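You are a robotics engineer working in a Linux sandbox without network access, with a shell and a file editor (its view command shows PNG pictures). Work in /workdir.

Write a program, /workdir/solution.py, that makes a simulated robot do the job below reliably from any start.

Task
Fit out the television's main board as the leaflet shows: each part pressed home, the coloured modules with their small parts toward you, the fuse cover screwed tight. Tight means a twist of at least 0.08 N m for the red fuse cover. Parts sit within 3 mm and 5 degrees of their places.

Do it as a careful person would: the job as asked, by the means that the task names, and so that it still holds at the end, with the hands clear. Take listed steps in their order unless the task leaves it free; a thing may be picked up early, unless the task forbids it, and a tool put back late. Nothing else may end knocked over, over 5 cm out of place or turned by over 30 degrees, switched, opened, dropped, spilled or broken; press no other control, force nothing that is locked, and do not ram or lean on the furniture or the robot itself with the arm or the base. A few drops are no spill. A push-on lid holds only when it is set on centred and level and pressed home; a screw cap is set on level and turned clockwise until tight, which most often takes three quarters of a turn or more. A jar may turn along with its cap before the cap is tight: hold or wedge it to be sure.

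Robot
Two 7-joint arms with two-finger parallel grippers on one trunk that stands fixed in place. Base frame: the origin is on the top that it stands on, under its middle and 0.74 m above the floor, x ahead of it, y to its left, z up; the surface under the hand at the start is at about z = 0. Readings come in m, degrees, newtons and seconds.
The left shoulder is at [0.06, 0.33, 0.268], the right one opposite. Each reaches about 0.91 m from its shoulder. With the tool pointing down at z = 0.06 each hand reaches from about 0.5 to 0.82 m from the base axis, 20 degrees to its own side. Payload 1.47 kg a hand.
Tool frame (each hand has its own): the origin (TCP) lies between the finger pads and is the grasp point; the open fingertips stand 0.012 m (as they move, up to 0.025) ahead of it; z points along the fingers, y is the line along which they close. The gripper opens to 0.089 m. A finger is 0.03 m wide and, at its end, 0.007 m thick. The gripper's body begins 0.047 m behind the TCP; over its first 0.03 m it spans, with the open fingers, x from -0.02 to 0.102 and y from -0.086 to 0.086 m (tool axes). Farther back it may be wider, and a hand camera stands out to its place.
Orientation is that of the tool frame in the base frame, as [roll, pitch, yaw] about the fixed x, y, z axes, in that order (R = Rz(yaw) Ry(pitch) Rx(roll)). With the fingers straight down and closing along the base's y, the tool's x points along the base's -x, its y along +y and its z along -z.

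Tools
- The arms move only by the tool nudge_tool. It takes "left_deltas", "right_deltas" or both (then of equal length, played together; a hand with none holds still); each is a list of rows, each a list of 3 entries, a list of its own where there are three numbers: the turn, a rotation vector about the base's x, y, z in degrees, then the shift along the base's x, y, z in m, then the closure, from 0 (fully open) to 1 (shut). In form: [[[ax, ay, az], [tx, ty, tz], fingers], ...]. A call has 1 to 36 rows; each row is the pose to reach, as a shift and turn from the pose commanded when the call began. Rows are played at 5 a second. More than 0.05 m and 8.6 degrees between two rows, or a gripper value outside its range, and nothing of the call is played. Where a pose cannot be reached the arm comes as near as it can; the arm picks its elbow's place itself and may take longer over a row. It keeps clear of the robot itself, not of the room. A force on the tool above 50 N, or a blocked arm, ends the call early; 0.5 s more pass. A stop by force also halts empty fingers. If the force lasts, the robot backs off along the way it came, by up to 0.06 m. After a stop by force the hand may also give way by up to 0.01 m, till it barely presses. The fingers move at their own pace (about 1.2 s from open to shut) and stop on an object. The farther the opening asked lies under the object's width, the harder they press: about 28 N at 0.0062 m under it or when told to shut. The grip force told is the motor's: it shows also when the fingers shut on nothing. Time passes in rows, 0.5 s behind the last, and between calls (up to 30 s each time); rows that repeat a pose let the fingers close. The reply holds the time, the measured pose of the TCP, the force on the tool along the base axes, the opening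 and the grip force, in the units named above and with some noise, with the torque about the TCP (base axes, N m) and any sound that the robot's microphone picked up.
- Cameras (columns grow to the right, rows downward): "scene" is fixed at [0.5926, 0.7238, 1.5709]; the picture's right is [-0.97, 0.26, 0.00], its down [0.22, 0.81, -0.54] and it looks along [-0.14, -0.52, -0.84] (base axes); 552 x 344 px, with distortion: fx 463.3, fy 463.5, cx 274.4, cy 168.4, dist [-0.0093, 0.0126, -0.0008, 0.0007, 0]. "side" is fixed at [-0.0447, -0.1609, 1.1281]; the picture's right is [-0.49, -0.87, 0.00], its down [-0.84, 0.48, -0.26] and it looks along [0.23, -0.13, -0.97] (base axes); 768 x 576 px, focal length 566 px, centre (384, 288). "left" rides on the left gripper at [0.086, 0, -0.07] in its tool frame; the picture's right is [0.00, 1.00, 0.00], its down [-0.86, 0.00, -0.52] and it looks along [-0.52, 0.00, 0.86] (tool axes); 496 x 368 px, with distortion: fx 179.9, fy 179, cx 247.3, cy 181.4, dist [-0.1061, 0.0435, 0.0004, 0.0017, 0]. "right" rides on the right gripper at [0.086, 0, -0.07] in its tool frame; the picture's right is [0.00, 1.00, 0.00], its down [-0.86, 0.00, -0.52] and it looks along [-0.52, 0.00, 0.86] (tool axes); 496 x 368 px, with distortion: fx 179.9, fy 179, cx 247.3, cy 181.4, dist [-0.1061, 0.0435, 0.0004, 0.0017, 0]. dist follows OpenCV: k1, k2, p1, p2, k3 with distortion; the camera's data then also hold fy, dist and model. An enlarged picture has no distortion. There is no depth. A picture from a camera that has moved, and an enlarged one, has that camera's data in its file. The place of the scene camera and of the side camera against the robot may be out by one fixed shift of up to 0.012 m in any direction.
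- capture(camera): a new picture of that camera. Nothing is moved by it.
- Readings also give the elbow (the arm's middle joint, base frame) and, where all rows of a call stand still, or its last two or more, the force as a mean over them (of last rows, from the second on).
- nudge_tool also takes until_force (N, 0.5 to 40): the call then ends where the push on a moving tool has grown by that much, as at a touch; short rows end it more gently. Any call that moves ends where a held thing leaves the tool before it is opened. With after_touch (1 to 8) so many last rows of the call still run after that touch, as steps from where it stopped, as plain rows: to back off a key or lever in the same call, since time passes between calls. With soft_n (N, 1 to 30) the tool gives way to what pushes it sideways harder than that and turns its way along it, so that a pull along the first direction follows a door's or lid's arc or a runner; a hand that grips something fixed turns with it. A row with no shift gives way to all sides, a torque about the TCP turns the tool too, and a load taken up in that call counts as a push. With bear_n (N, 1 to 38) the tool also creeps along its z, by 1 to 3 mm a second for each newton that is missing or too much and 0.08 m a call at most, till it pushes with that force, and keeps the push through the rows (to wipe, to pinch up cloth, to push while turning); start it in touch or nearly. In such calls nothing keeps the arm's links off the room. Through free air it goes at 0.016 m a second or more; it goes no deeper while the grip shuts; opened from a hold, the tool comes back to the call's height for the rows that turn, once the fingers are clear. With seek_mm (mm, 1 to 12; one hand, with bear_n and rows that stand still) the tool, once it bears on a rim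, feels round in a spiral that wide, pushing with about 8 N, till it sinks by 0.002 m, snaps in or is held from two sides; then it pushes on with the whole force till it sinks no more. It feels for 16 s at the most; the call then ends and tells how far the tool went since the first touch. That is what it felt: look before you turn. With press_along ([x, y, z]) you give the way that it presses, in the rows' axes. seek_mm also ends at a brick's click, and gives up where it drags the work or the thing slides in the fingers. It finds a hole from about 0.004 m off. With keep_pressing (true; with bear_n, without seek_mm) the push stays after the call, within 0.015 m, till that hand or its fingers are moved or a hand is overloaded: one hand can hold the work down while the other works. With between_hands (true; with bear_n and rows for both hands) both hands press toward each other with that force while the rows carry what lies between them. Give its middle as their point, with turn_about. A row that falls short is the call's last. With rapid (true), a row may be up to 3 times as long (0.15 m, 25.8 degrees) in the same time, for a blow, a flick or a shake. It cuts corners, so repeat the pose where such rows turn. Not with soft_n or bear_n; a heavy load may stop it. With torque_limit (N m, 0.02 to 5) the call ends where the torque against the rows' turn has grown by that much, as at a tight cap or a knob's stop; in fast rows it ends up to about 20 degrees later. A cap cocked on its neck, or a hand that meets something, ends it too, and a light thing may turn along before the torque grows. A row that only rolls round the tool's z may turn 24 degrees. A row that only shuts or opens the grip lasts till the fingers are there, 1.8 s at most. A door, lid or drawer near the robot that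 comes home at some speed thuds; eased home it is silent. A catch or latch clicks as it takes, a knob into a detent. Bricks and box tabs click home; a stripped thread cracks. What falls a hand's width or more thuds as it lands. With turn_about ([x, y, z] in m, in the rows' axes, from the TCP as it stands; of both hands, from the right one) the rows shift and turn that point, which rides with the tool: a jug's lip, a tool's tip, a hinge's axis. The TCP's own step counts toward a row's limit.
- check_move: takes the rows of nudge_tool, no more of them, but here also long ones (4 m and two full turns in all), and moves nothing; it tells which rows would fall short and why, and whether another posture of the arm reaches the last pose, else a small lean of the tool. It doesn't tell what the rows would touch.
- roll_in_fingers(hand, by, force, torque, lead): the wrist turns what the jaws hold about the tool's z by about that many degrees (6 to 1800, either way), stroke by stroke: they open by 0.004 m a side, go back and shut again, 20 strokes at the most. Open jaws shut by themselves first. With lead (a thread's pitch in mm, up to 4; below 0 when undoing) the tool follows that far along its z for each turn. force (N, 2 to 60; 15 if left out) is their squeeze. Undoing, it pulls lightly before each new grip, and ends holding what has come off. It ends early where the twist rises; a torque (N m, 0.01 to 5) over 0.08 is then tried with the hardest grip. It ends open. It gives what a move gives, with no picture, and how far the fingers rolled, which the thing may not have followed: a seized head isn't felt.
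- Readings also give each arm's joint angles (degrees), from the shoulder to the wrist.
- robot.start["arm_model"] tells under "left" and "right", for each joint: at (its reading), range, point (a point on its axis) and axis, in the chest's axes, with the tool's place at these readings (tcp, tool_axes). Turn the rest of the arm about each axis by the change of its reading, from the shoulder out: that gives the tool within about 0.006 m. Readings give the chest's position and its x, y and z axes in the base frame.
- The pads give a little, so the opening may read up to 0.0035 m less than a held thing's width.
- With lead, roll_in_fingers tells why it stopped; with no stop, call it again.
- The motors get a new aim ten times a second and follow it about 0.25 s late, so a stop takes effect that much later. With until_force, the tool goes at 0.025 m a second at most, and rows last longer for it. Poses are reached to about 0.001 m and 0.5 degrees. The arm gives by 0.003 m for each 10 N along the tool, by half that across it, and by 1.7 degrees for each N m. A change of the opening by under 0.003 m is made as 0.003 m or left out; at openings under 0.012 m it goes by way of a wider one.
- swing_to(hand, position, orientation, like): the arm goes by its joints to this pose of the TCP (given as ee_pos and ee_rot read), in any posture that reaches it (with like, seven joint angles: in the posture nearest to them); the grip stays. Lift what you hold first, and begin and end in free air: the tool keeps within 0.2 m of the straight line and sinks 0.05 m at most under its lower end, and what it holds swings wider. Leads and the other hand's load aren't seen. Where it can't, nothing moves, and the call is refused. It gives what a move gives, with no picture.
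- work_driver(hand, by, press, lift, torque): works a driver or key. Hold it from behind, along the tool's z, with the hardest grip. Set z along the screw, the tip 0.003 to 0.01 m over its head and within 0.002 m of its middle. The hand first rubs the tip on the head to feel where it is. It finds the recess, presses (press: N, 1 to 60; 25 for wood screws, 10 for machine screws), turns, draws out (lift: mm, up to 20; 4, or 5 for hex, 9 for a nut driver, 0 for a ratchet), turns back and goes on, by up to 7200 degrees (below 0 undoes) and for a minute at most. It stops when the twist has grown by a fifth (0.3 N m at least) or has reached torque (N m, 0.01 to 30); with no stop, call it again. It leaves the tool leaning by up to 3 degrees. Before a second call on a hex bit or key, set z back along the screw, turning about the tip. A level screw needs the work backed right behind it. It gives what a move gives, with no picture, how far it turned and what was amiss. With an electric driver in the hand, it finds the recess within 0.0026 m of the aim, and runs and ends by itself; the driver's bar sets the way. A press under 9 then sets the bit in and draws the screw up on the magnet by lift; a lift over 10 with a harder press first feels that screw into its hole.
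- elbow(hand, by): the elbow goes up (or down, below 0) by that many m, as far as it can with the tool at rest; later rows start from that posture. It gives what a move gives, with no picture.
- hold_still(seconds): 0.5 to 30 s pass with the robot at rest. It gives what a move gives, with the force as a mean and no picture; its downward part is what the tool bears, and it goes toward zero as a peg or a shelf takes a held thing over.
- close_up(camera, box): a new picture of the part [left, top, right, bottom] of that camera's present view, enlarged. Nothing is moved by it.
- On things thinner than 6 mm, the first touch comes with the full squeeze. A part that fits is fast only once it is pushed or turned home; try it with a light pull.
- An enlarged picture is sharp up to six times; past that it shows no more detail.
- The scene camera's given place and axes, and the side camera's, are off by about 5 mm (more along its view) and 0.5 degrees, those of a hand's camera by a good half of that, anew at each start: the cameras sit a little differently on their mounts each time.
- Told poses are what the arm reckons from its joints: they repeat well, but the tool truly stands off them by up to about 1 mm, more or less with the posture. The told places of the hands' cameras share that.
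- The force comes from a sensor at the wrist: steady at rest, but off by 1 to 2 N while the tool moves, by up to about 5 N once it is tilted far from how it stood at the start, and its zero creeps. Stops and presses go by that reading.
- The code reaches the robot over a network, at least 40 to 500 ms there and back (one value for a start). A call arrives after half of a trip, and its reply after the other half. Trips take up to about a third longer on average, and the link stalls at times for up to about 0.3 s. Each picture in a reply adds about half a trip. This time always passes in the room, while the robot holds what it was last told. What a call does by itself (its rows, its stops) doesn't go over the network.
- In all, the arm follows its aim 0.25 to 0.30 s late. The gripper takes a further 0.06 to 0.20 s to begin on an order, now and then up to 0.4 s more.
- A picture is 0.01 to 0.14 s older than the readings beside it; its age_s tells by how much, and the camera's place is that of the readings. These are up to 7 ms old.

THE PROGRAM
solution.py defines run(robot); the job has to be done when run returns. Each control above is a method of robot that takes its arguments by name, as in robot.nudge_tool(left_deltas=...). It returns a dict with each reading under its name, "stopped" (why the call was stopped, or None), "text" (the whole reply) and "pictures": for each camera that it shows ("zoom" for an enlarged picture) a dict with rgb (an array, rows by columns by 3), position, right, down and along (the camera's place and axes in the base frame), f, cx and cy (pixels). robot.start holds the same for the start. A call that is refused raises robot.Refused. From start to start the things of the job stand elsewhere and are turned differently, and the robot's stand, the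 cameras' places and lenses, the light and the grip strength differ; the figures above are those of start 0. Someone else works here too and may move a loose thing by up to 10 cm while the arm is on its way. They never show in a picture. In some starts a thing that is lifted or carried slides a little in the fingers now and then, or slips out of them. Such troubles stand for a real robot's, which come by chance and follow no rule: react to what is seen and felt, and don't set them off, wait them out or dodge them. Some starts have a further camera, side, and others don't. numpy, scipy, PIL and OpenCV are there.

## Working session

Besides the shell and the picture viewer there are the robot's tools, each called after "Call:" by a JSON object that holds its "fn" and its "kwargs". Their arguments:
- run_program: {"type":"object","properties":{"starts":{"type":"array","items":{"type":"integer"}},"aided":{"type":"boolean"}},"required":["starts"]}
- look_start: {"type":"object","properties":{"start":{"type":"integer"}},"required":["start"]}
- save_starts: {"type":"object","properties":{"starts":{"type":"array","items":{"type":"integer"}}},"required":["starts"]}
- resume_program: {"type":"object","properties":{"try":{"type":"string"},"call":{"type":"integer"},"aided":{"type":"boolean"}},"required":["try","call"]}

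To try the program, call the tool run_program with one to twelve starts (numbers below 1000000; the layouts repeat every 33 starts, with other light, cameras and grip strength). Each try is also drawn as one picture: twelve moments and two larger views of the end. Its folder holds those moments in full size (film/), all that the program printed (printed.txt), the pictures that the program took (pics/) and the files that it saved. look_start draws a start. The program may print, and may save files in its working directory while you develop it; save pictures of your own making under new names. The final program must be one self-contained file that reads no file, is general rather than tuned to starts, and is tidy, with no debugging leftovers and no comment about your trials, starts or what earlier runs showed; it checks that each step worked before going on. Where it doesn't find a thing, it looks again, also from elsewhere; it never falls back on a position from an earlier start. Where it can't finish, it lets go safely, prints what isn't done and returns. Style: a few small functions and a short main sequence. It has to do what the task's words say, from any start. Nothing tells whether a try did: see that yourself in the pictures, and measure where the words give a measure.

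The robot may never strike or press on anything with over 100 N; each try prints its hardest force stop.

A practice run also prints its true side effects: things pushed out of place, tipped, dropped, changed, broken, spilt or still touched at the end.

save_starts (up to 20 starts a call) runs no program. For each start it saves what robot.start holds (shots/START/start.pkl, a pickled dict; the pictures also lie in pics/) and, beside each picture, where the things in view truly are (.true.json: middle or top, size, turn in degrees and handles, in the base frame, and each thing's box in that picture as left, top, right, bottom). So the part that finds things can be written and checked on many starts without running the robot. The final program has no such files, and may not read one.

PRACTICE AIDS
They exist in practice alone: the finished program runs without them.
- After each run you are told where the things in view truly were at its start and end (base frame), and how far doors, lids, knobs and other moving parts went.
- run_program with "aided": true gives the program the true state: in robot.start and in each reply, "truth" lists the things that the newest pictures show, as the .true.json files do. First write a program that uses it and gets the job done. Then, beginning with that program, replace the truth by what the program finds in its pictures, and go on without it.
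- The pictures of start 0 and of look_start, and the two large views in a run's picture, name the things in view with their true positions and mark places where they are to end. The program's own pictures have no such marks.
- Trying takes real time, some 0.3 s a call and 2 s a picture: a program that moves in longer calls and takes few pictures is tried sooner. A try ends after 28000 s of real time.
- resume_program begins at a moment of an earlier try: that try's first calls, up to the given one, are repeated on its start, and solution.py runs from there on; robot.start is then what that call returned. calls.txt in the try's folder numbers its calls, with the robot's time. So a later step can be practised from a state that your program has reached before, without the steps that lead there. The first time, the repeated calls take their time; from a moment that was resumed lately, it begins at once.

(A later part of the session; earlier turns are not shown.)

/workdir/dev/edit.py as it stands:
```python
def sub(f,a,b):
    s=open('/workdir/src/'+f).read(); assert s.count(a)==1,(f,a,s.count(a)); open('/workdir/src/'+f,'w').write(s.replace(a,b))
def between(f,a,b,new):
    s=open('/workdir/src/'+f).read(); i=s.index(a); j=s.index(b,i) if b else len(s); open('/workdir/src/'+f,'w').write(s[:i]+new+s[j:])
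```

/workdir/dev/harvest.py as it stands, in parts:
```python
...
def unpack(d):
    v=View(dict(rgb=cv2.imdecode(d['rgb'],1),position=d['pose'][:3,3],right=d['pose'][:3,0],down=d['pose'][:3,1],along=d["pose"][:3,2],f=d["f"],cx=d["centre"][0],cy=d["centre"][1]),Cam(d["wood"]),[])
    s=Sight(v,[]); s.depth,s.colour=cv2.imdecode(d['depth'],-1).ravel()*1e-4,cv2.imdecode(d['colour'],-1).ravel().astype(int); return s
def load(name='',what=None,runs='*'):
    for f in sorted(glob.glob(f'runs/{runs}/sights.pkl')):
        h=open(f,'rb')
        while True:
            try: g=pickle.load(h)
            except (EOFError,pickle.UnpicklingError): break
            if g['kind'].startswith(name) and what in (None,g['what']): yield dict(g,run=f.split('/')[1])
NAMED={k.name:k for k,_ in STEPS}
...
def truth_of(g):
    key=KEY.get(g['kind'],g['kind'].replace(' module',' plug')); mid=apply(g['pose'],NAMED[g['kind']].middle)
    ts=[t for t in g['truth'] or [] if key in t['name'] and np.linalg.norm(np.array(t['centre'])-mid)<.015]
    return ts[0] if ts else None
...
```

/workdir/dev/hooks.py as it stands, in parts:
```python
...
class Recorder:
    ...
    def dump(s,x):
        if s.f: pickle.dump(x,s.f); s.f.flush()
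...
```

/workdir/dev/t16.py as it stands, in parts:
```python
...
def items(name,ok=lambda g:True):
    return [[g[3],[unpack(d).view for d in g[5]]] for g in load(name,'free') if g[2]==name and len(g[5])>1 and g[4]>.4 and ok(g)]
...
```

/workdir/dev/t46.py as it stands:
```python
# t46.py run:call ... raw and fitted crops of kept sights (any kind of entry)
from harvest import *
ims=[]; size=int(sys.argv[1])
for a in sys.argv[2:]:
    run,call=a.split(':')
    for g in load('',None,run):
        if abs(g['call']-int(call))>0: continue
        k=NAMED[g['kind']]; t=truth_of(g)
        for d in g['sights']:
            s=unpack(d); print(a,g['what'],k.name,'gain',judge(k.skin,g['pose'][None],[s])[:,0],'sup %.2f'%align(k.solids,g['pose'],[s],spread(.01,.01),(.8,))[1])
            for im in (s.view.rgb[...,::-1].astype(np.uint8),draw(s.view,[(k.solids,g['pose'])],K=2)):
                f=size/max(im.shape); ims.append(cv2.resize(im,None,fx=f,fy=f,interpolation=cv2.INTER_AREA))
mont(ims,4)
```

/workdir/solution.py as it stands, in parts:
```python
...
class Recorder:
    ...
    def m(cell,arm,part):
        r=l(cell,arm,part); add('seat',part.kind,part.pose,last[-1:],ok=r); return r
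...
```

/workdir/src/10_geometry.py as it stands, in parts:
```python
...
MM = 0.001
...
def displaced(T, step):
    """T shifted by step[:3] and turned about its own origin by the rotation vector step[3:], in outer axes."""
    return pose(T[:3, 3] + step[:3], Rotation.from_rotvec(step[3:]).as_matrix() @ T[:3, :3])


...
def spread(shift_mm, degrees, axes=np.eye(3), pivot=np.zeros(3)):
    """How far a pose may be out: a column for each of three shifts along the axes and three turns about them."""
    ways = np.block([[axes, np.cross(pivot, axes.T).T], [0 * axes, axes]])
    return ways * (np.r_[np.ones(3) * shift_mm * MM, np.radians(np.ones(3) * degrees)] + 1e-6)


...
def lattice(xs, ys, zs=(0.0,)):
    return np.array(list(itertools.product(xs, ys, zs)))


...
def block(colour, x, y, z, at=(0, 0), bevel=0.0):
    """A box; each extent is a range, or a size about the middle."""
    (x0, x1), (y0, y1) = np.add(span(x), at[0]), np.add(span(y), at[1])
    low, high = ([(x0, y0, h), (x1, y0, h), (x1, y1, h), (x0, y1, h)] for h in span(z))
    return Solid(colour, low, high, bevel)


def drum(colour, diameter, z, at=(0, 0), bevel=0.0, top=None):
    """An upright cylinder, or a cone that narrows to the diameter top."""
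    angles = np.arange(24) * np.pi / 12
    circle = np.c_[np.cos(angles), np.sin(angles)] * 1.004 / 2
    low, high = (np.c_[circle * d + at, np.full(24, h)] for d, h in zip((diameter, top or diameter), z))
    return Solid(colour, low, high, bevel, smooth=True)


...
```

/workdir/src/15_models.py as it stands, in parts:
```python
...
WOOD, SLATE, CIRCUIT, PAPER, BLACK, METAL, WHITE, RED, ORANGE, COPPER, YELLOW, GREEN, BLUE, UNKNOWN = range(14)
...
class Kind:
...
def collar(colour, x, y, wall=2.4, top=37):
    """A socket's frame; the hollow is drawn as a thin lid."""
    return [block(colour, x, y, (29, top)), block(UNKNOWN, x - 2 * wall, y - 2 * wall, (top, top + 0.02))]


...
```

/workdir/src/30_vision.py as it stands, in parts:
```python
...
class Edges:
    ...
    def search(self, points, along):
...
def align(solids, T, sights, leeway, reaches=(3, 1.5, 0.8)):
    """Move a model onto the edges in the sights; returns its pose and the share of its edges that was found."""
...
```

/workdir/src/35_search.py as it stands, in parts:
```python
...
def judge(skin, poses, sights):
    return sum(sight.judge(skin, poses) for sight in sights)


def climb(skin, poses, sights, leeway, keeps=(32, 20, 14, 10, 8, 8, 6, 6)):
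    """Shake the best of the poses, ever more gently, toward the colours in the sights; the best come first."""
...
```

Call:
{"fn": "run_program", "kwargs": {"starts": [430,431,432,433,434,435,436,437]}}

```text
start 430: the program ran to its end; ended at 3086 s after 1848 calls; force stops 0; side effects: none; picture: runs/027_start430/film.png
truly, at the start (base frame, m): copper shield can middle [0.508, -0.008, 0.027], turned -175.0 degrees; copper shield can middle [0.422, 0.305, 0.027], turned 103.0 degrees; red plug-in module middle [0.347, 0.142, 0.032], turned -90.0 degrees; yellow plug-in module middle [0.287, 0.228, 0.032], turned -90.0 degrees; blue plug-in module middle [0.407, 0.228, 0.032], turned -90.0 degrees; green plug-in module middle [0.407, 0.142, 0.032], turned -90.0 degrees; white plug-in module middle [0.347, 0.228, 0.032], turned -90.0 degrees; tuner module middle [0.521, 0.165, 0.009], turned 40.0 degrees; orange relay middle [0.229, -0.278, 0.009], turned 101.0 degrees; orange relay middle [0.52, -0.463, 0.009], turned -133.0 degrees; flyback transformer middle [0.525, -0.389, 0.016], turned -82.0 degrees; power transformer middle [0.678, -0.437, 0.018], turned 46.0 degrees; smoothing capacitor middle [0.294, -0.601, 0.012], turned -118.0 degrees; smoothing capacitor middle [0.535, -0.221, 0.012], turned 78.0 degrees; heat sink middle [0.207, -0.333, 0.009], turned 10.0 degrees; heat sink middle [0.535, -0.124, 0.009], turned -162.0 degrees
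truly, at the end (base frame, m): copper shield can middle [0.365, -0.095, 0.058], turned -90.0 degrees; copper shield can middle [0.365, -0.018, 0.055], turned 90.0 degrees; red plug-in module middle [0.432, -0.015, 0.054], turned -90.0 degrees; yellow plug-in module middle [0.432, -0.082, 0.054], turned -90.0 degrees; blue plug-in module middle [0.432, -0.149, 0.054], turned -90.0 degrees; green plug-in module middle [0.365, -0.018, 0.054], turned -90.0 degrees; white plug-in module middle [0.365, -0.095, 0.054], turned -90.0 degrees; tuner module middle [0.294, -0.02, 0.053], turned 90.0 degrees; orange relay middle [0.294, -0.084, 0.047], turned 90.0 degrees; orange relay middle [0.294, -0.132, 0.047], turned -90.0 degrees; flyback transformer middle [0.432, -0.268, 0.059], turned 91.0 degrees; power transformer middle [0.294, -0.258, 0.052], turned 90.0 degrees; smoothing capacitor middle [0.365, -0.27, 0.049], turned 32.0 degrees; smoothing capacitor middle [0.365, -0.218, 0.049], turned 51.0 degrees; heat sink middle [0.365, -0.162, 0.045], turned -90.0 degrees; heat sink middle [0.432, -0.21, 0.045], turned -90.0 degrees

start 431: the program ran to its end; ended at 7494 s after 4662 calls; force stops 0; side effects: none; picture: runs/027_start431/film.png
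truly, at the start (base frame, m): copper shield can middle [0.5, 0.511, 0.027], turned 97.0 degrees; copper shield can middle [0.131, 0.475, 0.027], turned -122.0 degrees; red plug-in module middle [0.347, 0.342, 0.032], turned -90.0 degrees; yellow plug-in module middle [0.287, 0.428, 0.032], turned -90.0 degrees; blue plug-in module middle [0.407, 0.428, 0.032], turned -90.0 degrees; green plug-in module middle [0.407, 0.342, 0.032], turned -90.0 degrees; white plug-in module middle [0.347, 0.428, 0.032], turned -90.0 degrees; tuner module middle [0.406, 0.272, 0.012], turned -86.0 degrees; orange relay middle [0.131, -0.213, 0.009], turned 38.0 degrees; orange relay middle [0.666, -0.209, 0.009], turned 136.0 degrees; flyback transformer middle [0.353, -0.177, 0.022], turned -105.0 degrees; power transformer middle [0.399, -0.428, 0.018], turned -68.0 degrees; smoothing capacitor middle [0.505, -0.127, 0.012], turned 19.0 degrees; smoothing capacitor middle [0.422, -0.245, 0.013], turned 131.0 degrees; heat sink middle [0.483, -0.049, 0.009], turned 165.0 degrees; heat sink middle [0.495, -0.307, 0.009], turned -133.0 degrees
truly, at the end (base frame, m): copper shield can middle [0.365, 0.105, 0.055], turned 90.0 degrees; copper shield can middle [0.365, 0.182, 0.058], turned -90.0 degrees; red plug-in module middle [0.432, 0.185, 0.054], turned -90.0 degrees; yellow plug-in module middle [0.432, 0.118, 0.054], turned -90.0 degrees; blue plug-in module middle [0.432, 0.051, 0.054], turned -90.0 degrees; green plug-in module middle [0.365, 0.182, 0.054], turned -90.0 degrees; white plug-in module middle [0.365, 0.105, 0.054], turned -91.0 degrees; tuner module middle [0.294, 0.18, 0.053], turned 90.0 degrees; orange relay middle [0.294, 0.115, 0.047], turned -90.0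 degrees; orange relay middle [0.629, -0.083, 0.012], turned 12.0 degrees; flyback transformer middle [0.432, -0.068, 0.059], turned -90.0 degrees; power transformer middle [0.399, -0.428, 0.018], turned -68.0 degrees; smoothing capacitor middle [0.365, -0.018, 0.049], turned -2.0 degrees; smoothing capacitor middle [0.365, -0.07, 0.049], turned 91.0 degrees; heat sink middle [0.432, -0.01, 0.045], turned -90.0 degrees; heat sink middle [0.365, 0.038, 0.045], turned 90.0 degrees
Stopped: no relay is to be found. Not fitted: relay, fuse, fuse cover, power transformer.

start 432: the program ran to its end; ended at 2636 s after 1541 calls; force stops 0; side effects: none; picture: runs/027_start432/film.png
truly, at the start (base frame, m): copper shield can middle [0.583, 0.071, 0.027], turned -144.0 degrees; copper shield can middle [0.161, -0.051, 0.027], turned -34.0 degrees; red plug-in module middle [0.347, -0.058, 0.032], turned -90.0 degrees; yellow plug-in module middle [0.287, 0.028, 0.032], turned -90.0 degrees; blue plug-in module middle [0.407, 0.028, 0.032], turned -90.0 degrees; green plug-in module middle [0.407, -0.058, 0.032], turned -90.0 degrees; white plug-in module middle [0.347, 0.028, 0.032], turned -90.0 degrees; tuner module middle [0.106, 0.078, 0.009], turned -54.0 degrees; orange relay middle [0.211, -0.707, 0.009], turned -177.0 degrees; orange relay middle [0.166, -0.399, 0.009], turned 40.0 degrees; flyback transformer middle [0.597, -0.681, 0.016], turned -125.0 degrees; power transformer middle [0.456, -0.628, 0.018], turned -149.0 degrees; smoothing capacitor middle [0.458, -0.79, 0.012], turned 56.0 degrees; smoothing capacitor middle [0.364, -0.8, 0.013], turned -116.0 degrees; heat sink middle [0.61, -0.758, 0.009], turned 147.0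 degrees; heat sink middle [0.154, -0.569, 0.009], turned -141.0 degrees
truly, at the end (base frame, m): copper shield can middle [0.365, -0.218, 0.055], turned -90.0 degrees; copper shield can middle [0.365, -0.295, 0.055], turned -90.0 degrees; red plug-in module middle [0.432, -0.215, 0.054], turned -90.0 degrees; yellow plug-in module middle [0.432, -0.282, 0.054], turned -90.0 degrees; blue plug-in module middle [0.432, -0.349, 0.054], turned -90.0 degrees; green plug-in module middle [0.365, -0.218, 0.054], turned -90.0 degrees; white plug-in module middle [0.365, -0.295, 0.055], turned -90.0 degrees; tuner module middle [0.294, -0.22, 0.053], turned -91.0 degrees; orange relay middle [0.294, -0.332, 0.047], turned -90.0 degrees; orange relay middle [0.294, -0.285, 0.047], turned -90.0 degrees; flyback transformer middle [0.432, -0.468, 0.059], turned -90.0 degrees; power transformer middle [0.294, -0.458, 0.052], turned 90.0 degrees; smoothing capacitor middle [0.365, -0.47, 0.049], turned 85.0 degrees; smoothing capacitor middle [0.365, -0.418, 0.049], turned -112.0 degrees; heat sink middle [0.365, -0.362, 0.045], turned 90.0 degrees; heat sink middle [0.432, -0.41, 0.045], turned 90.0 degrees

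start 433: the program ran to its end; ended at 3278 s after 1695 calls; force stops 0; side effects: none; picture: runs/027_start433/film.png
truly, at the start (base frame, m): long fuse middle [0.237, -0.325, 0.022], turned -90.0 degrees; copper shield can middle [0.231, 0.501, 0.027], turned 5.0 degrees; copper shield can middle [0.505, 0.493, 0.027], turned 64.0 degrees; red plug-in module middle [0.297, 0.342, 0.032], turned -90.0 degrees; yellow plug-in module middle [0.237, 0.428, 0.032], turned -90.0 degrees; blue plug-in module middle [0.357, 0.428, 0.032], turned -90.0 degrees; green plug-in module middle [0.357, 0.342, 0.032], turned -90.0 degrees; white plug-in module middle [0.297, 0.428, 0.032], turned -90.0 degrees; tuner module middle [0.454, 0.175, 0.009], turned 89.0 degrees; orange relay middle [0.073, 0.07, 0.009], turned -74.0 degrees; orange relay middle [0.498, -0.247, 0.009], turned 165.0 degrees; flyback transformer middle [0.427, -0.241, 0.016], turned -27.0 degrees; power transformer middle [0.133, -0.112, 0.018], turned 89.0 degrees; smoothing capacitor middle [0.559, -0.205, 0.012], turned 116.0 degrees; smoothing capacitor middle [0.195, -0.158, 0.012], turned -93.0 degrees; heat sink middle [0.457, -0.027, 0.009], turned 147.0 degrees
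truly, at the end (base frame, m): long fuse middle [0.244, 0.015, 0.046], turned -93.0 degrees; copper shield can middle [0.315, 0.105, 0.055], turned 90.0 degrees; copper shield can middle [0.315, 0.182, 0.055], turned 90.0 degrees; red plug-in module middle [0.382, 0.185, 0.054], turned -90.0 degrees; yellow plug-in module middle [0.382, 0.118, 0.054], turned -89.0 degrees; blue plug-in module middle [0.382, 0.051, 0.054], turned -89.0 degrees; green plug-in module middle [0.315, 0.182, 0.054], turned -90.0 degrees; white plug-in module middle [0.315, 0.105, 0.054], turned -90.0 degrees; tuner module middle [0.244, 0.18, 0.053], turned -90.0 degrees; orange relay middle [0.244, 0.115, 0.047], turned -90.0 degrees; orange relay middle [0.244, 0.067, 0.047], turned -90.0 degrees; flyback transformer middle [0.382, -0.068, 0.059], turned -90.0 degrees; power transformer middle [0.244, -0.058, 0.052], turned 90.0 degrees; smoothing capacitor middle [0.315, -0.07, 0.049], turned 34.0 degrees; smoothing capacitor middle [0.315, -0.018, 0.049], turned -113.0 degrees; heat sink middle [0.382, -0.01, 0.045], turned -89.0 degrees

start 434: the program ran to its end; ended at 3213 s after 1593 calls; force stops 1, the hardest at 50 N; side effects: none; picture: runs/027_start434/film.png
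truly, at the start (base frame, m): copper shield can middle [0.188, 0.281, 0.027], turned -161.0 degrees; copper shield can middle [0.481, 0.196, 0.027], turned 1.0 degrees; red plug-in module middle [0.347, 0.192, 0.032], turned -90.0 degrees; yellow plug-in module middle [0.287, 0.278, 0.032], turned -90.0 degrees; blue plug-in module middle [0.407, 0.278, 0.032], turned -90.0 degrees; green plug-in module middle [0.407, 0.192, 0.032], turned -90.0 degrees; white plug-in module middle [0.347, 0.278, 0.032], turned -90.0 degrees; tuner module middle [0.212, -0.07, 0.009], turned 152.0 degrees; orange relay middle [0.434, -0.411, 0.009], turned 15.0 degrees; orange relay middle [0.188, -0.542, 0.009], turned 151.0 degrees; flyback transformer middle [0.607, -0.417, 0.016], turned 110.0 degrees; power transformer middle [0.523, -0.312, 0.018], turned 167.0 degrees; smoothing capacitor middle [0.493, -0.456, 0.012], turned -51.0 degrees; smoothing capacitor middle [0.216, -0.195, 0.012], turned -99.0 degrees; heat sink middle [0.422, -0.537, 0.009], turned -61.0 degrees; heat sink middle [0.495, -0.544, 0.009], turned 130.0 degrees
truly, at the end (base frame, m): copper shield can middle [0.365, 0.032, 0.055], turned -90.0 degrees; copper shield can middle [0.365, -0.045, 0.055], turned -90.0 degrees; red plug-in module middle [0.432, 0.035, 0.054], turned -90.0 degrees; yellow plug-in module middle [0.432, -0.032, 0.054], turned -90.0 degrees; blue plug-in module middle [0.432, -0.099, 0.054], turned -90.0 degrees; green plug-in module middle [0.365, 0.032, 0.054], turned -89.0 degrees; white plug-in module middle [0.365, -0.045, 0.054], turned -91.0 degrees; tuner module middle [0.294, 0.03, 0.053], turned -90.0 degrees; orange relay middle [0.294, -0.035, 0.047], turned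 90.0 degrees; orange relay middle [0.294, -0.082, 0.047], turned -90.0 degrees; flyback transformer middle [0.432, -0.218, 0.059], turned -90.0 degrees; power transformer middle [0.294, -0.208, 0.052], turned 90.0 degrees; smoothing capacitor middle [0.365, -0.22, 0.049], turned 91.0 degrees; smoothing capacitor middle [0.365, -0.168, 0.049], turned -140.0 degrees; heat sink middle [0.432, -0.16, 0.045], turned 90.0 degrees; heat sink middle [0.365, -0.112, 0.045], turned -90.0 degrees

start 435: the program ran to its end; ended at 2682 s after 1636 calls; force stops 0; side effects: none; picture: runs/027_start435/film.png
truly, at the start (base frame, m): long fuse middle [0.287, -0.325, 0.022], turned -90.0 degrees; copper shield can middle [0.388, 0.523, 0.027], turned -159.0 degrees; copper shield can middle [0.515, 0.154, 0.027], turned -97.0 degrees; red plug-in module middle [0.347, 0.342, 0.032], turned -90.0 degrees; yellow plug-in module middle [0.287, 0.428, 0.032], turned -90.0 degrees; blue plug-in module middle [0.407, 0.428, 0.032], turned -90.0 degrees; green plug-in module middle [0.407, 0.342, 0.032], turned -90.0 degrees; white plug-in module middle [0.347, 0.428, 0.032], turned -90.0 degrees; tuner module middle [0.46, 0.343, 0.009], turned 74.0 degrees; orange relay middle [0.5, -0.389, 0.009], turned 171.0 degrees; orange relay middle [0.131, -0.053, 0.009], turned 155.0 degrees; flyback transformer middle [0.217, 0.062, 0.016], turned 153.0 degrees; power transformer middle [0.505, 0.043, 0.018], turned -109.0 degrees; smoothing capacitor middle [0.579, -0.258, 0.012], turned -23.0 degrees; smoothing capacitor middle [0.182, -0.279, 0.012], turned -178.0 degrees; heat sink middle [0.24, -0.035, 0.009], turned 72.0 degrees
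truly, at the end (base frame, m): long fuse middle [0.294, 0.015, 0.046], turned -62.0 degrees; copper shield can middle [0.365, 0.182, 0.055], turned 90.0 degrees; copper shield can middle [0.365, 0.105, 0.055], turned -90.0 degrees; red plug-in module middle [0.432, 0.186, 0.054], turned -90.0 degrees; yellow plug-in module middle [0.432, 0.118, 0.054], turned -90.0 degrees; blue plug-in module middle [0.433, 0.051, 0.054], turned -90.0 degrees; green plug-in module middle [0.365, 0.182, 0.054], turned -90.0 degrees; white plug-in module middle [0.365, 0.105, 0.054], turned -90.0 degrees; tuner module middle [0.294, 0.181, 0.053], turned 90.0 degrees; orange relay middle [0.294, 0.068, 0.047], turned 90.0 degrees; orange relay middle [0.294, 0.115, 0.047], turned -90.0 degrees; flyback transformer middle [0.432, -0.068, 0.059], turned 90.0 degrees; power transformer middle [0.294, -0.058, 0.052], turned 90.0 degrees; smoothing capacitor middle [0.365, -0.07, 0.049], turned -2.0 degrees; smoothing capacitor middle [0.365, -0.018, 0.049], turned -32.0 degrees; heat sink middle [0.365, 0.038, 0.045], turned -90.0 degrees

start 436: the program ran to its end; ended at 3161 s after 1503 calls; force stops 0; side effects: none; picture: runs/027_start436/film.png
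truly, at the start (base frame, m): long fuse middle [0.287, -0.525, 0.022], turned -90.0 degrees; copper shield can middle [0.495, 0.092, 0.027], turned 9.0 degrees; copper shield can middle [0.213, -0.02, 0.027], turned 11.0 degrees; red plug-in module middle [0.347, 0.142, 0.032], turned -90.0 degrees; yellow plug-in module middle [0.287, 0.228, 0.032], turned -90.0 degrees; blue plug-in module middle [0.407, 0.228, 0.032], turned -90.0 degrees; green plug-in module middle [0.407, 0.142, 0.032], turned -90.0 degrees; white plug-in module middle [0.347, 0.228, 0.032], turned -90.0 degrees; tuner module middle [0.205, 0.299, 0.009], turned 69.0 degrees; orange relay middle [0.515, -0.397, 0.009], turned -178.0 degrees; orange relay middle [0.491, -0.547, 0.009], turned -137.0 degrees; flyback transformer middle [0.603, -0.422, 0.016], turned -142.0 degrees; power transformer middle [0.515, -0.31, 0.018], turned -111.0 degrees; smoothing capacitor middle [0.16, -0.129, 0.012], turned -165.0 degrees; smoothing capacitor middle [0.109, -0.467, 0.012], turned 111.0 degrees; heat sink middle [0.463, -0.44, 0.009], turned -70.0 degrees
truly, at the end (base frame, m): copper shield can middle [0.365, -0.018, 0.055], turned -90.0 degrees; copper shield can middle [0.365, -0.095, 0.055], turned -90.0 degrees; red plug-in module middle [0.432, -0.015, 0.054], turned -90.0 degrees; yellow plug-in module middle [0.432, -0.082, 0.054], turned -90.0 degrees; blue plug-in module middle [0.432, -0.149, 0.054], turned -90.0 degrees; green plug-in module middle [0.365, -0.018, 0.054], turned -91.0 degrees; white plug-in module middle [0.365, -0.095, 0.054], turned -91.0 degrees; tuner module middle [0.294, -0.02, 0.053], turned -90.0 degrees; orange relay middle [0.294, -0.085, 0.047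], turned -90.0 degrees; orange relay middle [0.294, -0.132, 0.047], turned 90.0 degrees; flyback transformer middle [0.432, -0.268, 0.059], turned 91.0 degrees; power transformer middle [0.294, -0.258, 0.052], turned -90.0 degrees; smoothing capacitor middle [0.365, -0.218, 0.049], turned -4.0 degrees; smoothing capacitor middle [0.365, -0.27, 0.049], turned 83.0 degrees; heat sink middle [0.432, -0.21, 0.045], turned 90.0 degrees; heat sink middle [0.365, -0.162, 0.045], turned 90.0 degrees

start 437: the program ran to its end; ended at 2521 s after 1498 calls; force stops 0; side effects: none; picture: runs/027_start437/film.png
truly, at the start (base frame, m): long fuse middle [0.287, -0.525, 0.022], turned -90.0 degrees; copper shield can middle [0.523, 0.238, 0.027], turned -64.0 degrees; copper shield can middle [0.323, 0.328, 0.027], turned -166.0 degrees; red plug-in module middle [0.347, 0.142, 0.032], turned -90.0 degrees; yellow plug-in module middle [0.287, 0.228, 0.032], turned -90.0 degrees; blue plug-in module middle [0.407, 0.228, 0.032], turned -90.0 degrees; green plug-in module middle [0.407, 0.142, 0.032], turned -90.0 degrees; white plug-in module middle [0.347, 0.228, 0.032], turned -90.0 degrees; tuner module middle [0.598, 0.161, 0.009], turned 85.0 degrees; orange relay middle [0.225, -0.595, 0.009], turned -86.0 degrees; orange relay middle [0.234, -0.249, 0.009], turned 175.0 degrees; flyback transformer middle [0.118, -0.562, 0.016], turned -83.0 degrees; power transformer middle [0.241, -0.497, 0.021], turned 74.0 degrees; smoothing capacitor middle [0.524, -0.283, 0.012], turned -112.0 degrees; smoothing capacitor middle [0.529, -0.354, 0.012], turned -2.0 degrees; heat sink middle [0.49, -0.117, 0.009], turned -134.0 degrees
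truly, at the end (base frame, m): long fuse middle [0.294, -0.185, 0.046], turned -30.0 degrees; copper shield can middle [0.365, -0.095, 0.055], turned -90.0 degrees; copper shield can middle [0.365, -0.018, 0.055], turned 90.0 degrees; red plug-in module middle [0.432, -0.015, 0.054], turned -90.0 degrees; yellow plug-in module middle [0.432, -0.082, 0.054], turned -90.0 degrees; blue plug-in module middle [0.432, -0.149, 0.054], turned -90.0 degrees; green plug-in module middle [0.365, -0.018, 0.054], turned -90.0 degrees; white plug-in module middle [0.365, -0.095, 0.054], turned -90.0 degrees; tuner module middle [0.294, -0.02, 0.053], turned 91.0 degrees; orange relay middle [0.294, -0.132, 0.047], turned -90.0 degrees; orange relay middle [0.294, -0.084, 0.047], turned -90.0 degrees; flyback transformer middle [0.432, -0.268, 0.059], turned 89.0 degrees; power transformer middle [0.295, -0.258, 0.052], turned -91.0 degrees; smoothing capacitor middle [0.365, -0.218, 0.049], turned -177.0 degrees; smoothing capacitor middle [0.365, -0.27, 0.049], turned -148.0 degrees; heat sink middle [0.432, -0.21, 0.045], turned 91.0 degrees
```

```bash
cd /workdir; for s in 430 431 432; do echo "-- $s"; awk '/==== STEP/{on=index($0,"shield")} on' runs/027_start$s/log.txt | grep 'press\|looks_seated\|touch_down\|RESULT\|SETBACK\|check_hold' | sed 's/  */ /g' | cut -c1-150; done;  cat runs/027*/log.txt | grep SETBACK | sed 's/.*SETBACK //; s/left\|right/A/' | cut -c1-70 | sort | uniq -c | sort -rn | head -20
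```

```text
-- 430
 936 1483 check_hold sup 0.75 0.42 0.37 0.46 change [ 0. 0.2 0.6 -0.2 0.1 0.4] z[ 0 0 100] 
 941 1493 touch_down by [ -0.4 -0.4 -46.5] force [-0.3 -0.4 -0.1] over floor 10.8
 947 1501 press nosnap 5.8:-0 5.0:2 5.0:8 5.0:11 4.9:15 5.0:1 xy [ 0. -0.1] left [-0.2 -0.4 0.6]
 951 1506 touch_down by [-0.1 0. 0. ] force [ 0.6 0.3 -0.2] over floor 11.9
 960 1517 press nosnap 8.5:4 8.0:6 4.9:5 4.8:10 4.7:13 4.6:17 4.5:18 4.3:21 4.6:1 xy [-0.2 -0.4] left [0.7 0.4 0.6]
 964 1522 touch_down by [ 0.5 -0.3 -0.6] force [ 0.6 -0.4 0.4] over floor 11.4
 971 1531 press nosnap 7.8:4 4.6:1 4.4:4 4.3:9 4.3:11 4.2:17 4.3:2 xy [0.4 0.1] left [ 0.5 -0.6 2.5]
 975 1535 touch_down by [ 0.1 -0.1 0. ] force [0. 1.2 0. ] over floor 11.2
 982 1544 press nosnap 5.5:0 4.6:1 4.5:6 4.4:9 4.3:14 4.2:16 4.4:-0 xy [ 0.1 -0.3] left [ 0.9 1.5 -0.1]
 986 1550 touch_down by [ 0.3 -0.5 -3.4] force [-0.2 0. 0.7] over floor 7.3
 991 1556 press nosnap 4.2:5 4.1:8 4.1:10 4.0:16 4.3:1 xy [-0.4 0.4] left [0.3 0.1 1. ]
 995 1561 touch_down by [0. 0. 0.] force [0.6 0.6 0.4] over floor 10.6
1002 1570 press nosnap 7.7:6 4.1:3 4.1:5 4.0:10 4.0:14 3.9:17 4.0:2 xy [ 0.2 -0.2] left [-1.7 0.6 1.6]
1006 1574 touch_down by [ 0.1 0.2 -3.3] force [ 0.5 -0.2 -0.4] over floor 7.6
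1011 1581 press nosnap 4.2:3 4.0:6 4.0:11 4.0:15 4.2:1 xy [-0.1 0.2] left [0.3 0.8 0.7]
1015 1586 touch_down by [ 0.8 -0.6 -0.6] force [-0.3 0.3 -0.1] over floor 10.8
1022 1595 press nosnap 5.9:0 4.2:1 4.2:5 4.0:10 3.9:12 4.0:16 4.2:-0 xy [-0.2 -0.4] left [ 1.7 0.2 -0.2]
1026 1600 touch_down by [ 0.1 0.3 -3.7] force [-0.2 -0.3 0.3] over floor 7.1
1031 1606 press nosnap 3.9:4 3.9:10 3.9:12 3.8:16 3.9:0 xy [ 0. -0.3] left [-0.5 2.5 0.1]
1035 1613 check_hold sup 0.66 0.43 0.46 0.70 change [-1.4 0.3 4.8 0.2 -1.8 -0.5] z[ 0 3 100] 
1040 1624 touch_down by [ 0.1 0.1 -51.2] force [ 0.5 -0.1 0.3] over floor 6.3
1048 1634 press nosnap 3.2:4 3.1:8 3.1:12 3.0:16 2.9:18 1.8:18 0.4:22 0.8:1 xy [ 0. -2.4] left [0.9 0.2 0.9]
1052 1638 looks_seated True sup 0.67 misfit [0.7 1.7 3.6] 
1052 1638 insert(2s) RESULT shield can True
1076 1676 check_hold sup 0.76 0.79 0.80 0.80 change [-0.2 -0.6 0.5 0.1 0.3 -0.1] z[ 0 0 100] 
1081 1687 touch_down by [ 0.3 0. -55.6] force [0.1 0.4 0.6] over floor 1.6
1089 1697 press nosnap -1.5:5 -1.6:8 -1.6:13 -1.7:15 -1.8:16 -1.9:19 -1.8:24 -1.5:1 xy [-0.8 -0.5] left [ 0.1 -0.4 0.7]
1093 1701 looks_seated True sup 0.79 misfit [0.5 0.7 0.5] 
1093 1701 insert RESULT shield can True
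-- 431
1032 1684 check_hold sup 0.77 0.72 0.72 0.60 change [-0.1 0.5 -0.1 0.2 -0.3 -0.2] z[ 0 1 100] 
1037 1695 touch_down by [ 0.2 -0.8 -54.7] force [-0.5 -0.2 0.5] over floor 2.6
1043 1704 press nosnap -0.4:7 -0.5:13 -0.7:18 -0.8:18 -0.9:25 -0.8:3 xy [0. 0.3] left [-0.2 -0.9 2.9]
1047 1708 looks_seated True sup 0.64 misfit [0.6 0.7 0.7] 
1047 1708 insert RESULT shield can True
1079 1763 check_hold sup 0.69 0.31 0.74 0.64 change [ 2.4 1.1 0.1 -0.4 0. 0.1] z[100 0 1] 
1083 1773 touch_down by [ 0.3 0.2 -4.8] force [-0.1 0. 1.2] over floor 7.6
1123 1837 check_hold sup 0.78 0.61 0.79 0.63 change [-2.4 -0.9 -0.4 0.1 -0. 0.1] z[ 0 0 100] 
1127 1848 touch_down by [ 0.1 0.2 -5. ] force [-0.1 -0.1 0.2] over floor 6.1
1152 1887 check_hold sup 0.85 0.42 0.53 0.73 change [ 1.1 1.2 5. -0.1 0.3 0.1] z[ -1 -1 100] 
1157 1898 touch_down by [ 0.8 0.1 -50.6] force [ 0. -0.2 0.5] over floor 6.6
1164 1907 press nosnap 3.5:6 3.5:10 3.4:14 2.2:16 1.3:19 0.8:21 1.0:1 xy [-0.3 -2.1] left [ 0.7 -0.4 0.6]
1168 1911 looks_seated True sup 0.61 misfit [0.8 1.4 1.2] 
1168 1911 insert RESULT shield can True
-- 432
 797 1276 check_hold sup 0.75 0.76 0.77 0.22 change [-0.5 0.4 -0.2 -0.3 -0.2 -0. ] z[ 0 -1 100] 
 802 1287 touch_down by [ -0.6 0.4 -50.9] force [-0.1 0. -0.2] over floor 7.0
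 811 1298 press nosnap 2.3:2 0.1:-0 -0.5:5 -0.6:10 -0.6:14 -0.7:19 -0.8:18 -1.0:24 -0.9:0 xy [-0.3 -0.3] left [-0.1 2.9 0.3]
 815 1302 looks_seated True sup 0.71 misfit [0.3 1. 0.2] 
 815 1302 insert RESULT shield can True
 847 1352 check_hold sup 0.64 0.75 0.75 0.25 change [-1.2 0.4 0.5 -0.2 -0.2 -0.1] z[ 0 0 100] 
 852 1363 touch_down by [ 0.3 0.1 -51.9] force [-0.1 0.6 0.2] over floor 5.4
 864 1378 press nosnap 0.7:-0 -1.0:2 -1.0:5 -1.0:8 -1.0:9 -1.1:11 -1.2:15 -1.3:17 -1.4:18 -1.5:20 -1.7:24 -1.1:1 xy [-0.8 0.6] left [ 0.7 -0.3 1.4]
 868 1382 looks_seated True sup 0.76 misfit [0.8 1.3 0.4] 
 868 1382 insert RESULT shield can True
     10 no relay is to be found
      4 the relay slipped out of the fingers
      3 the A hand met something: stopped in row 5 (right hand): the force on 
      2 the tuner slipped out of the fingers
      2 the flyback transformer isn't where it was
      2 the capacitor slipped out of the fingers
      2 the A hand met something: stopped in row 6 (right hand): the force on 
      1 the heat sink slipped out of the fingers
      1 the heat sink isn't where it was
      1 the heat sink can't be brought anywhere
      1 the capacitor isn't where it was
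      1 the A hand met something: stopped in row 2 (right hand): the force on 
```

```bash
cd /workdir; cat > dev/t57.py <<'E'
# per kind: how many presses an insertion takes
import sys,glob,re,collections
S=collections.defaultdict(list)
for f in sorted(sum((glob.glob(f'/workdir/runs/{a}/log.txt') for a in sys.argv[1:]),[])):
    n=0; last=''
    for l in open(f):
        if '==== STEP' in l or 'first_move' in l: n=0
        if ' press ' in l: n+=1; last=l
        if m:=re.search(r'insert\S* RESULT (.*) (True|False)',l):
            S[re.sub('.* module','module',m[1])].append((n,m[2][0],f.split('start')[1][:3],l.split()[0]))
for k,v in S.items(): print(k,len(v),'first go',sum(x[0]==1 for x in v),' '.join('%d%s@%s:%s'%x for x in v if x[0]!=1 or x[1]=='F'))
E
python3 dev/t57.py '02[1237]*'; grep -h 'looks_seated' runs/02[1237]*/log.txt | wc -l; for f in runs/02[1237]*/log.txt; do grep -B1 'RESULT shield' $f | grep looks | sed 's/.*sup//; s/T\[copper//' | cut -c1-28 | tr '\n' ';'; done
```

```text
module 80 first go 76 2T@339:279 2T@339:873 3T@360:305 3T@434:778
flyback transformer 16 first go 16 
heat sink 33 first go 29 2F@430:795 2F@431:837 2F@431:908 2F@435:817
shield can 32 first go 26 10T@339:1034 2T@339:1075 3T@360:724 10T@430:1052 5T@434:898 3T@435:977
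capacitor 32 first go 31 2T@436:994
tuner 16 first go 15 2T@434:1228
relay 32 first go 31 3F@330:1286
fuse 14 first go 13 2T@334:1213
fuse cover 13 first go 13 1F@430:1716 1F@432:1440 1F@433:1593 1F@434:1495 1F@435:1494 1F@436:1378 1F@437:1428
power transformer 13 first go 13 
281
 0.77 misfit [0.5 0.8 0.4]  ; 0.66 misfit [0.7 0.4 0.5]  ; 0.65 misfit [0.3 0.7 0.4]  ; 0.70 misfit [0.7 0.2 0.8]  ; 0.73 misfit [1.4 1.2 0.4]  ; 0.66 misfit [0.2 0.1 0.2]  ; 0.69 misfit [1.8 0.7 0.6]  ; 0.79 misfit [1.2 0.6 0.5]  ; 0.75 misfit [0.5 0.9 0.2]  ; 0.68 misfit [0.9 0.4 0.4]  ; 0.84 misfit [0.3 0.8 0.3]  ; 0.67 misfit [1.4 1.1 0.7]  ; 0.69 misfit [0.2 1.4 0.1]  ; 0.70 misfit [0.7 0.7 0.5]  ; 0.60 misfit [1.3 0.1 0.4]  ; 0.73 misfit [0.4 1.3 0.5]  ; 0.67 misfit [0.7 1.7 3.6] ; 0.79 misfit [0.5 0.7 0.5] ; 0.64 misfit [0.6 0.7 0.7] ; 0.61 misfit [0.8 1.4 1.2] ; 0.71 misfit [0.3 1.  0.2] ; 0.76 misfit [0.8 1.3 0.4] ; 0.69 misfit [0.5 0.2 0.2] ; 0.70 misfit [0.4 0.4 0.3] ; 0.75 misfit [0.6 1.4 0.3] ; 0.77 misfit [0.1 0.3 0.6] ; 0.83 misfit [0.8 0.8 0.6] ; 0.76 misfit [0.1 0.7 0.2] ; 0.66 misfit [1.  1.1 0.4] ; 0.74 misfit [0.5 1.4 0.4] ; 0.68 misfit [0.6 1.4 0.4] ; 0.75 misfit [0.8 0.9 0.3] ;
```

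```bash
cd /workdir; export OMP_NUM_THREADS=1; cat dev/keep.py; timeout 300 python3 dev/t46.py 300 027_start430:936 027_start431:1152 027_start430:1052 027_start431:1168
```

```text
# dev only: keeps the close sights in sights.pkl
def keep_sights(G,path):
    out=open(path,'wb'); last=[]
    def png(a): return cv2.imencode('.png',a)[1]
    def pack(s):
        v=s.view
        if not hasattr(s,'packed'): s.packed=dict(rgb=png(v.rgb.astype(np.uint8)),pose=v.pose,f=v.f,centre=v.centre,wood=v.wood,depth=png((np.minimum(s.depth,6)*1e4).astype(np.uint16).reshape(v.rows,-1)),colour=png(s.colour.astype(np.uint8).reshape(v.rows,-1)))
        return s.packed
    def add(what,kind,T,sights,**k): pickle.dump(dict(what=what,kind=kind.name,pose=T,sights=[pack(s) for s in sights],call=G['NOW'][0],truth=G['TRUTH'].get('last'),**k),out); out.flush()
    f=G['sight_of']
    def g(*a,**k): last[:]=last[-1:]+[f(*a,**k)]; return last[-1]
    G['sight_of']=g
    p=G['recognise']
    def q(kinds,guess,feet,sights):
        r=p(kinds,guess,feet,sights)
        add('free',(r or guess).kind,(r or guess).pose,sights,found=bool(r),guess=guess.pose,guess_kind=guess.kind.name,kinds=[k.name for k in kinds],feet=feet)
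        return r
    G['recognise']=q
    c=G['check_hold']
    def h(cell,arm,*a,**k):
        exp=arm.tcp@G['inverse'](arm.grasp.tool); r=c(cell,arm,*a,**k); add('held',arm.part.kind,arm.part.pose,last[-1:],guess=exp,tcp=arm.tcp); return r
    G['check_hold']=h
    l=G['looks_seated']
    def m(cell,arm,part):
        r=l(cell,arm,part); add('seat',part.kind,part.pose,last[-1:],ok=r); return r
    G['looks_seated']=m
if 'REPLAY' in globals() and not REPLAY: keep_sights(globals(),'sights.pkl')
027_start430:936 held shield can gain [1985.67 2326.71] sup 0.46
027_start431:1152 held shield can gain [1073.53 2304.47] sup 0.75
027_start430:1052 seat shield can gain [3526.8  2223.86] sup 0.38
027_start431:1168 seat shield can gain [2799.58 2191.39] sup 0.12
```

View /workdir/dev/m.png

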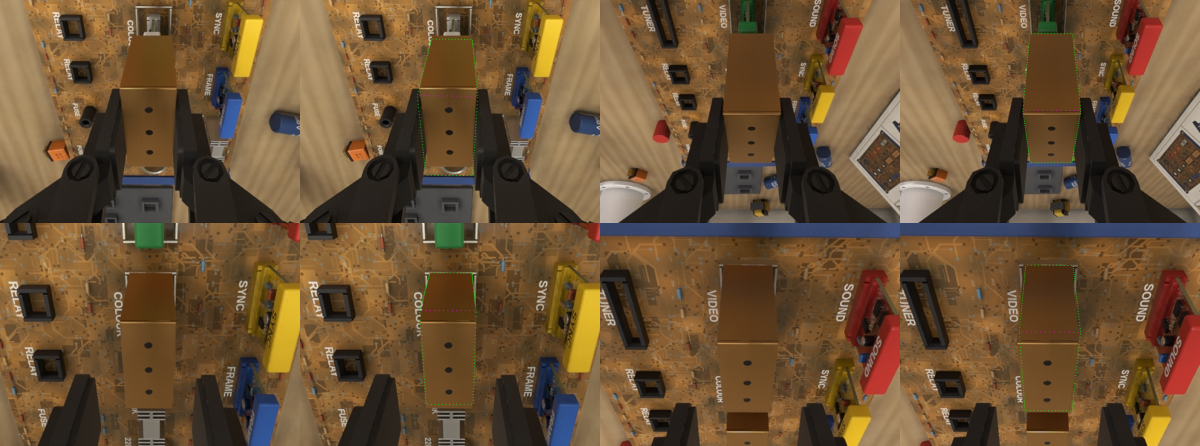

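```bash
cd /workdir; export OMP_NUM_THREADS=1; cat dev/harvest.py | head -40; awk '$1>905 && $1<942' runs/027_start430/log.txt | cut -c1-170;  awk '$1>1135 && $1<1158' runs/027_start431/log.txt | cut -c1-170
```

```text
"""The close sights of recorded runs (runs/*/sights.pkl)."""
from core import *
from rec import *
def one(run):
    exec(open('dev/keep.py').read(),globals()); replay(run,patch=lambda G:keep_sights(G,f'runs/{run}/sights.pkl')); print(run,flush=True)
def unpack(d):
    v=View(dict(rgb=cv2.imdecode(d['rgb'],1),position=d['pose'][:3,3],right=d['pose'][:3,0],down=d['pose'][:3,1],along=d["pose"][:3,2],f=d["f"],cx=d["centre"][0],cy=d["centre"][1]),Cam(d["wood"]),[])
    s=Sight(v,[]); s.depth,s.colour=cv2.imdecode(d['depth'],-1).ravel()*1e-4,cv2.imdecode(d['colour'],-1).ravel().astype(int); return s
def load(name='',what=None,runs='*'):
    for f in sorted(glob.glob(f'runs/{runs}/sights.pkl')):
        h=open(f,'rb')
        while True:
            try: g=pickle.load(h)
            except (EOFError,pickle.UnpicklingError): break
            if g['kind'].startswith(name) and what in (None,g['what']): yield dict(g,run=f.split('/')[1])
NAMED={k.name:k for k,_ in STEPS}
KEY={'flyback transformer':'flyback','power transformer':'power','fuse':'long fuse','fuse cover':'cover','tuner':'tuner'}
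def truth_of(g):
    key=KEY.get(g['kind'],g['kind'].replace(' module',' plug')); mid=apply(g['pose'],NAMED[g['kind']].middle)
    ts=[t for t in g['truth'] or [] if key in t['name'] and np.linalg.norm(np.array(t['centre'])-mid)<.015]
    return ts[0] if ts else None
if __name__=='__main__': one(sys.argv[1])
 906  1436 press   SNAP 8.0:4 7.3:6 6.8:10 6.4:13 5.7:14 5.7:19 5.2:22 5.2:25 1.4:20 1.2:-1 xy [0.9 0.2] left [ 0.6 -2.3 -0.8]
 910  1440 looks_seated   True sup 0.59 misfit [0.3 2.4 0.8] 
 910  1440 insert RESULT green module True
 910  1440 ==== STEP 8 shield can
 918  1450 inspect shield ca [509  -7  27] ->  [508.9  -7.7  28. ] z[  0   0 100] y[-100   -9    0]  (shi:0.76)
 918  1450 first_move right stopovers 0 cost 1.2 lean 0/0 w 25.4 open 39/39 tool [-0. -0. 56.] to [365.2 -94.5  28.8]
 931  1473 take   sup 0.75 refined [-0.8 -0.1 -0.3  0.1  0.1 -0.2] opening 25.2
 936  1483 check_hold   sup 0.75 0.42 0.37 0.46 change [ 0.   0.2  0.6 -0.2  0.1  0.4] z[  0   0 100] 
 938  1485 line_up   sup 0.66 socket [-0.2 -0.2  0.3]
 941  1493 touch_down   by [ -0.4  -0.4 -46.5] force [-0.3 -0.4 -0.1] over floor 10.8
1138  1862 inspect shield ca [172 480  27] ->  [173.2 477.8  27.4] z[  0   0 100] y[87 49  0]  (shi:0.64)
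1138  1862 first_move left stopovers 0 cost 1.8 lean 15/15 w 25.4 open 39/39 tool [-0.  9. 61.] to [366.4 182.2  28.7]
1146  1876 take   sup 0.85 refined [ 0.3  0.5  0.5 -0.2  0.3  0.3] opening 25.1
1152  1887 check_hold   sup 0.85 0.42 0.53 0.73 change [ 1.1  1.2  5.  -0.1  0.3  0.1] z[ -1  -1 100] 
1154  1889 line_up   sup 0.63 socket [-0.6  0.9  0.4]
1157  1898 touch_down   by [  0.8   0.1 -50.6] force [ 0.  -0.2  0.5] over floor 6.6
```

```bash
cd /workdir; export OMP_NUM_THREADS=1 OPENBLAS_NUM_THREADS=1; cat > dev/t58.py <<'E'
# held fits: present method against a grid of starts
from harvest import *
def fits_of(kind,expected,tcp,sights,grid):
    axes=tcp[:3,:3]; pivot=tcp[:3,3]+15*MM*axes[:,2]-expected[:3,3]
    fits=[align(kind.solids,expected,sights,spread([0.6,0.4,0.6],[0.4,1.5,0.4],axes,pivot),(1.5,0.8,0.5))]
    slid=climb(kind.skin,expected[None],sights,spread([4,0,4],[0,8,0],axes),keeps=(1,6,6,5,4,4,3))
    starts=[expected,*slid[:2]]
    if grid: starts+=[displaced(expected,spread([x,0,z],[0,p,0],axes,pivot).sum(1)) for x,z,p in lattice((0,4,-4),(0,5,-5),(0,7,-7))[1:]]
    fits+=[align(kind.solids,T,sights,spread([3,0.4,3],[0.4,6,0.4],axes,pivot),(3,1.5,0.8,0.5)) for T in starts]
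    return fits
def one(run):
    out=[]
    for g in load('','held',run):
        k=NAMED[g['kind']]; ss=[unpack(d) for d in g['sights']]; t=truth_of(g); t0=time.time()
        fits=fits_of(k,g['guess'],g['tcp'],ss,True)
        out.append(dict(run=run,call=g['call'],kind=k.name,guess=g['guess'],tcp=g['tcp'],fits=fits,gains=judge(k.skin,np.array([f[0] for f in fits]),ss),truth=t,time=time.time()-t0))
    return out
if __name__=='__main__':
    from multiprocessing import Pool
    D=[f.split('/')[1] for a in sys.argv[1:] for f in sorted(glob.glob(f'runs/{a}'))]; pickle.dump(sum(Pool(2,maxtasksperchild=1).map(one,D,1),[]),open('/tmp/H.pkl','wb'))
E
cd dev; cat > /tmp/e.py <<'E'
from edit import *
between('15_models.py','CAN = Kind(','CAPACITOR =','''VENTS = tuple(drum(BLACK, 3.6, (55, 55.05), at=(0, y)) for y in (-13.8, 0, 13.8))
CAN = Kind("shield can", [block(COPPER, 25.4, 55.4, (0, 55), bevel=0.3), *VENTS],
           collar(METAL, 30.4, 60.6, wall=1.9, top=34.2), marks=VENTS, mouth=79, entry=2.5, push=20, snaps=False)
''')
E
PYTHONPATH=. python3 /tmp/e.py; cd ..; time timeout 580 python3 dev/t58.py '027*' '023*'
```

```text
real	2m50.630s
user	5m22.093s
sys	0m2.223s
```

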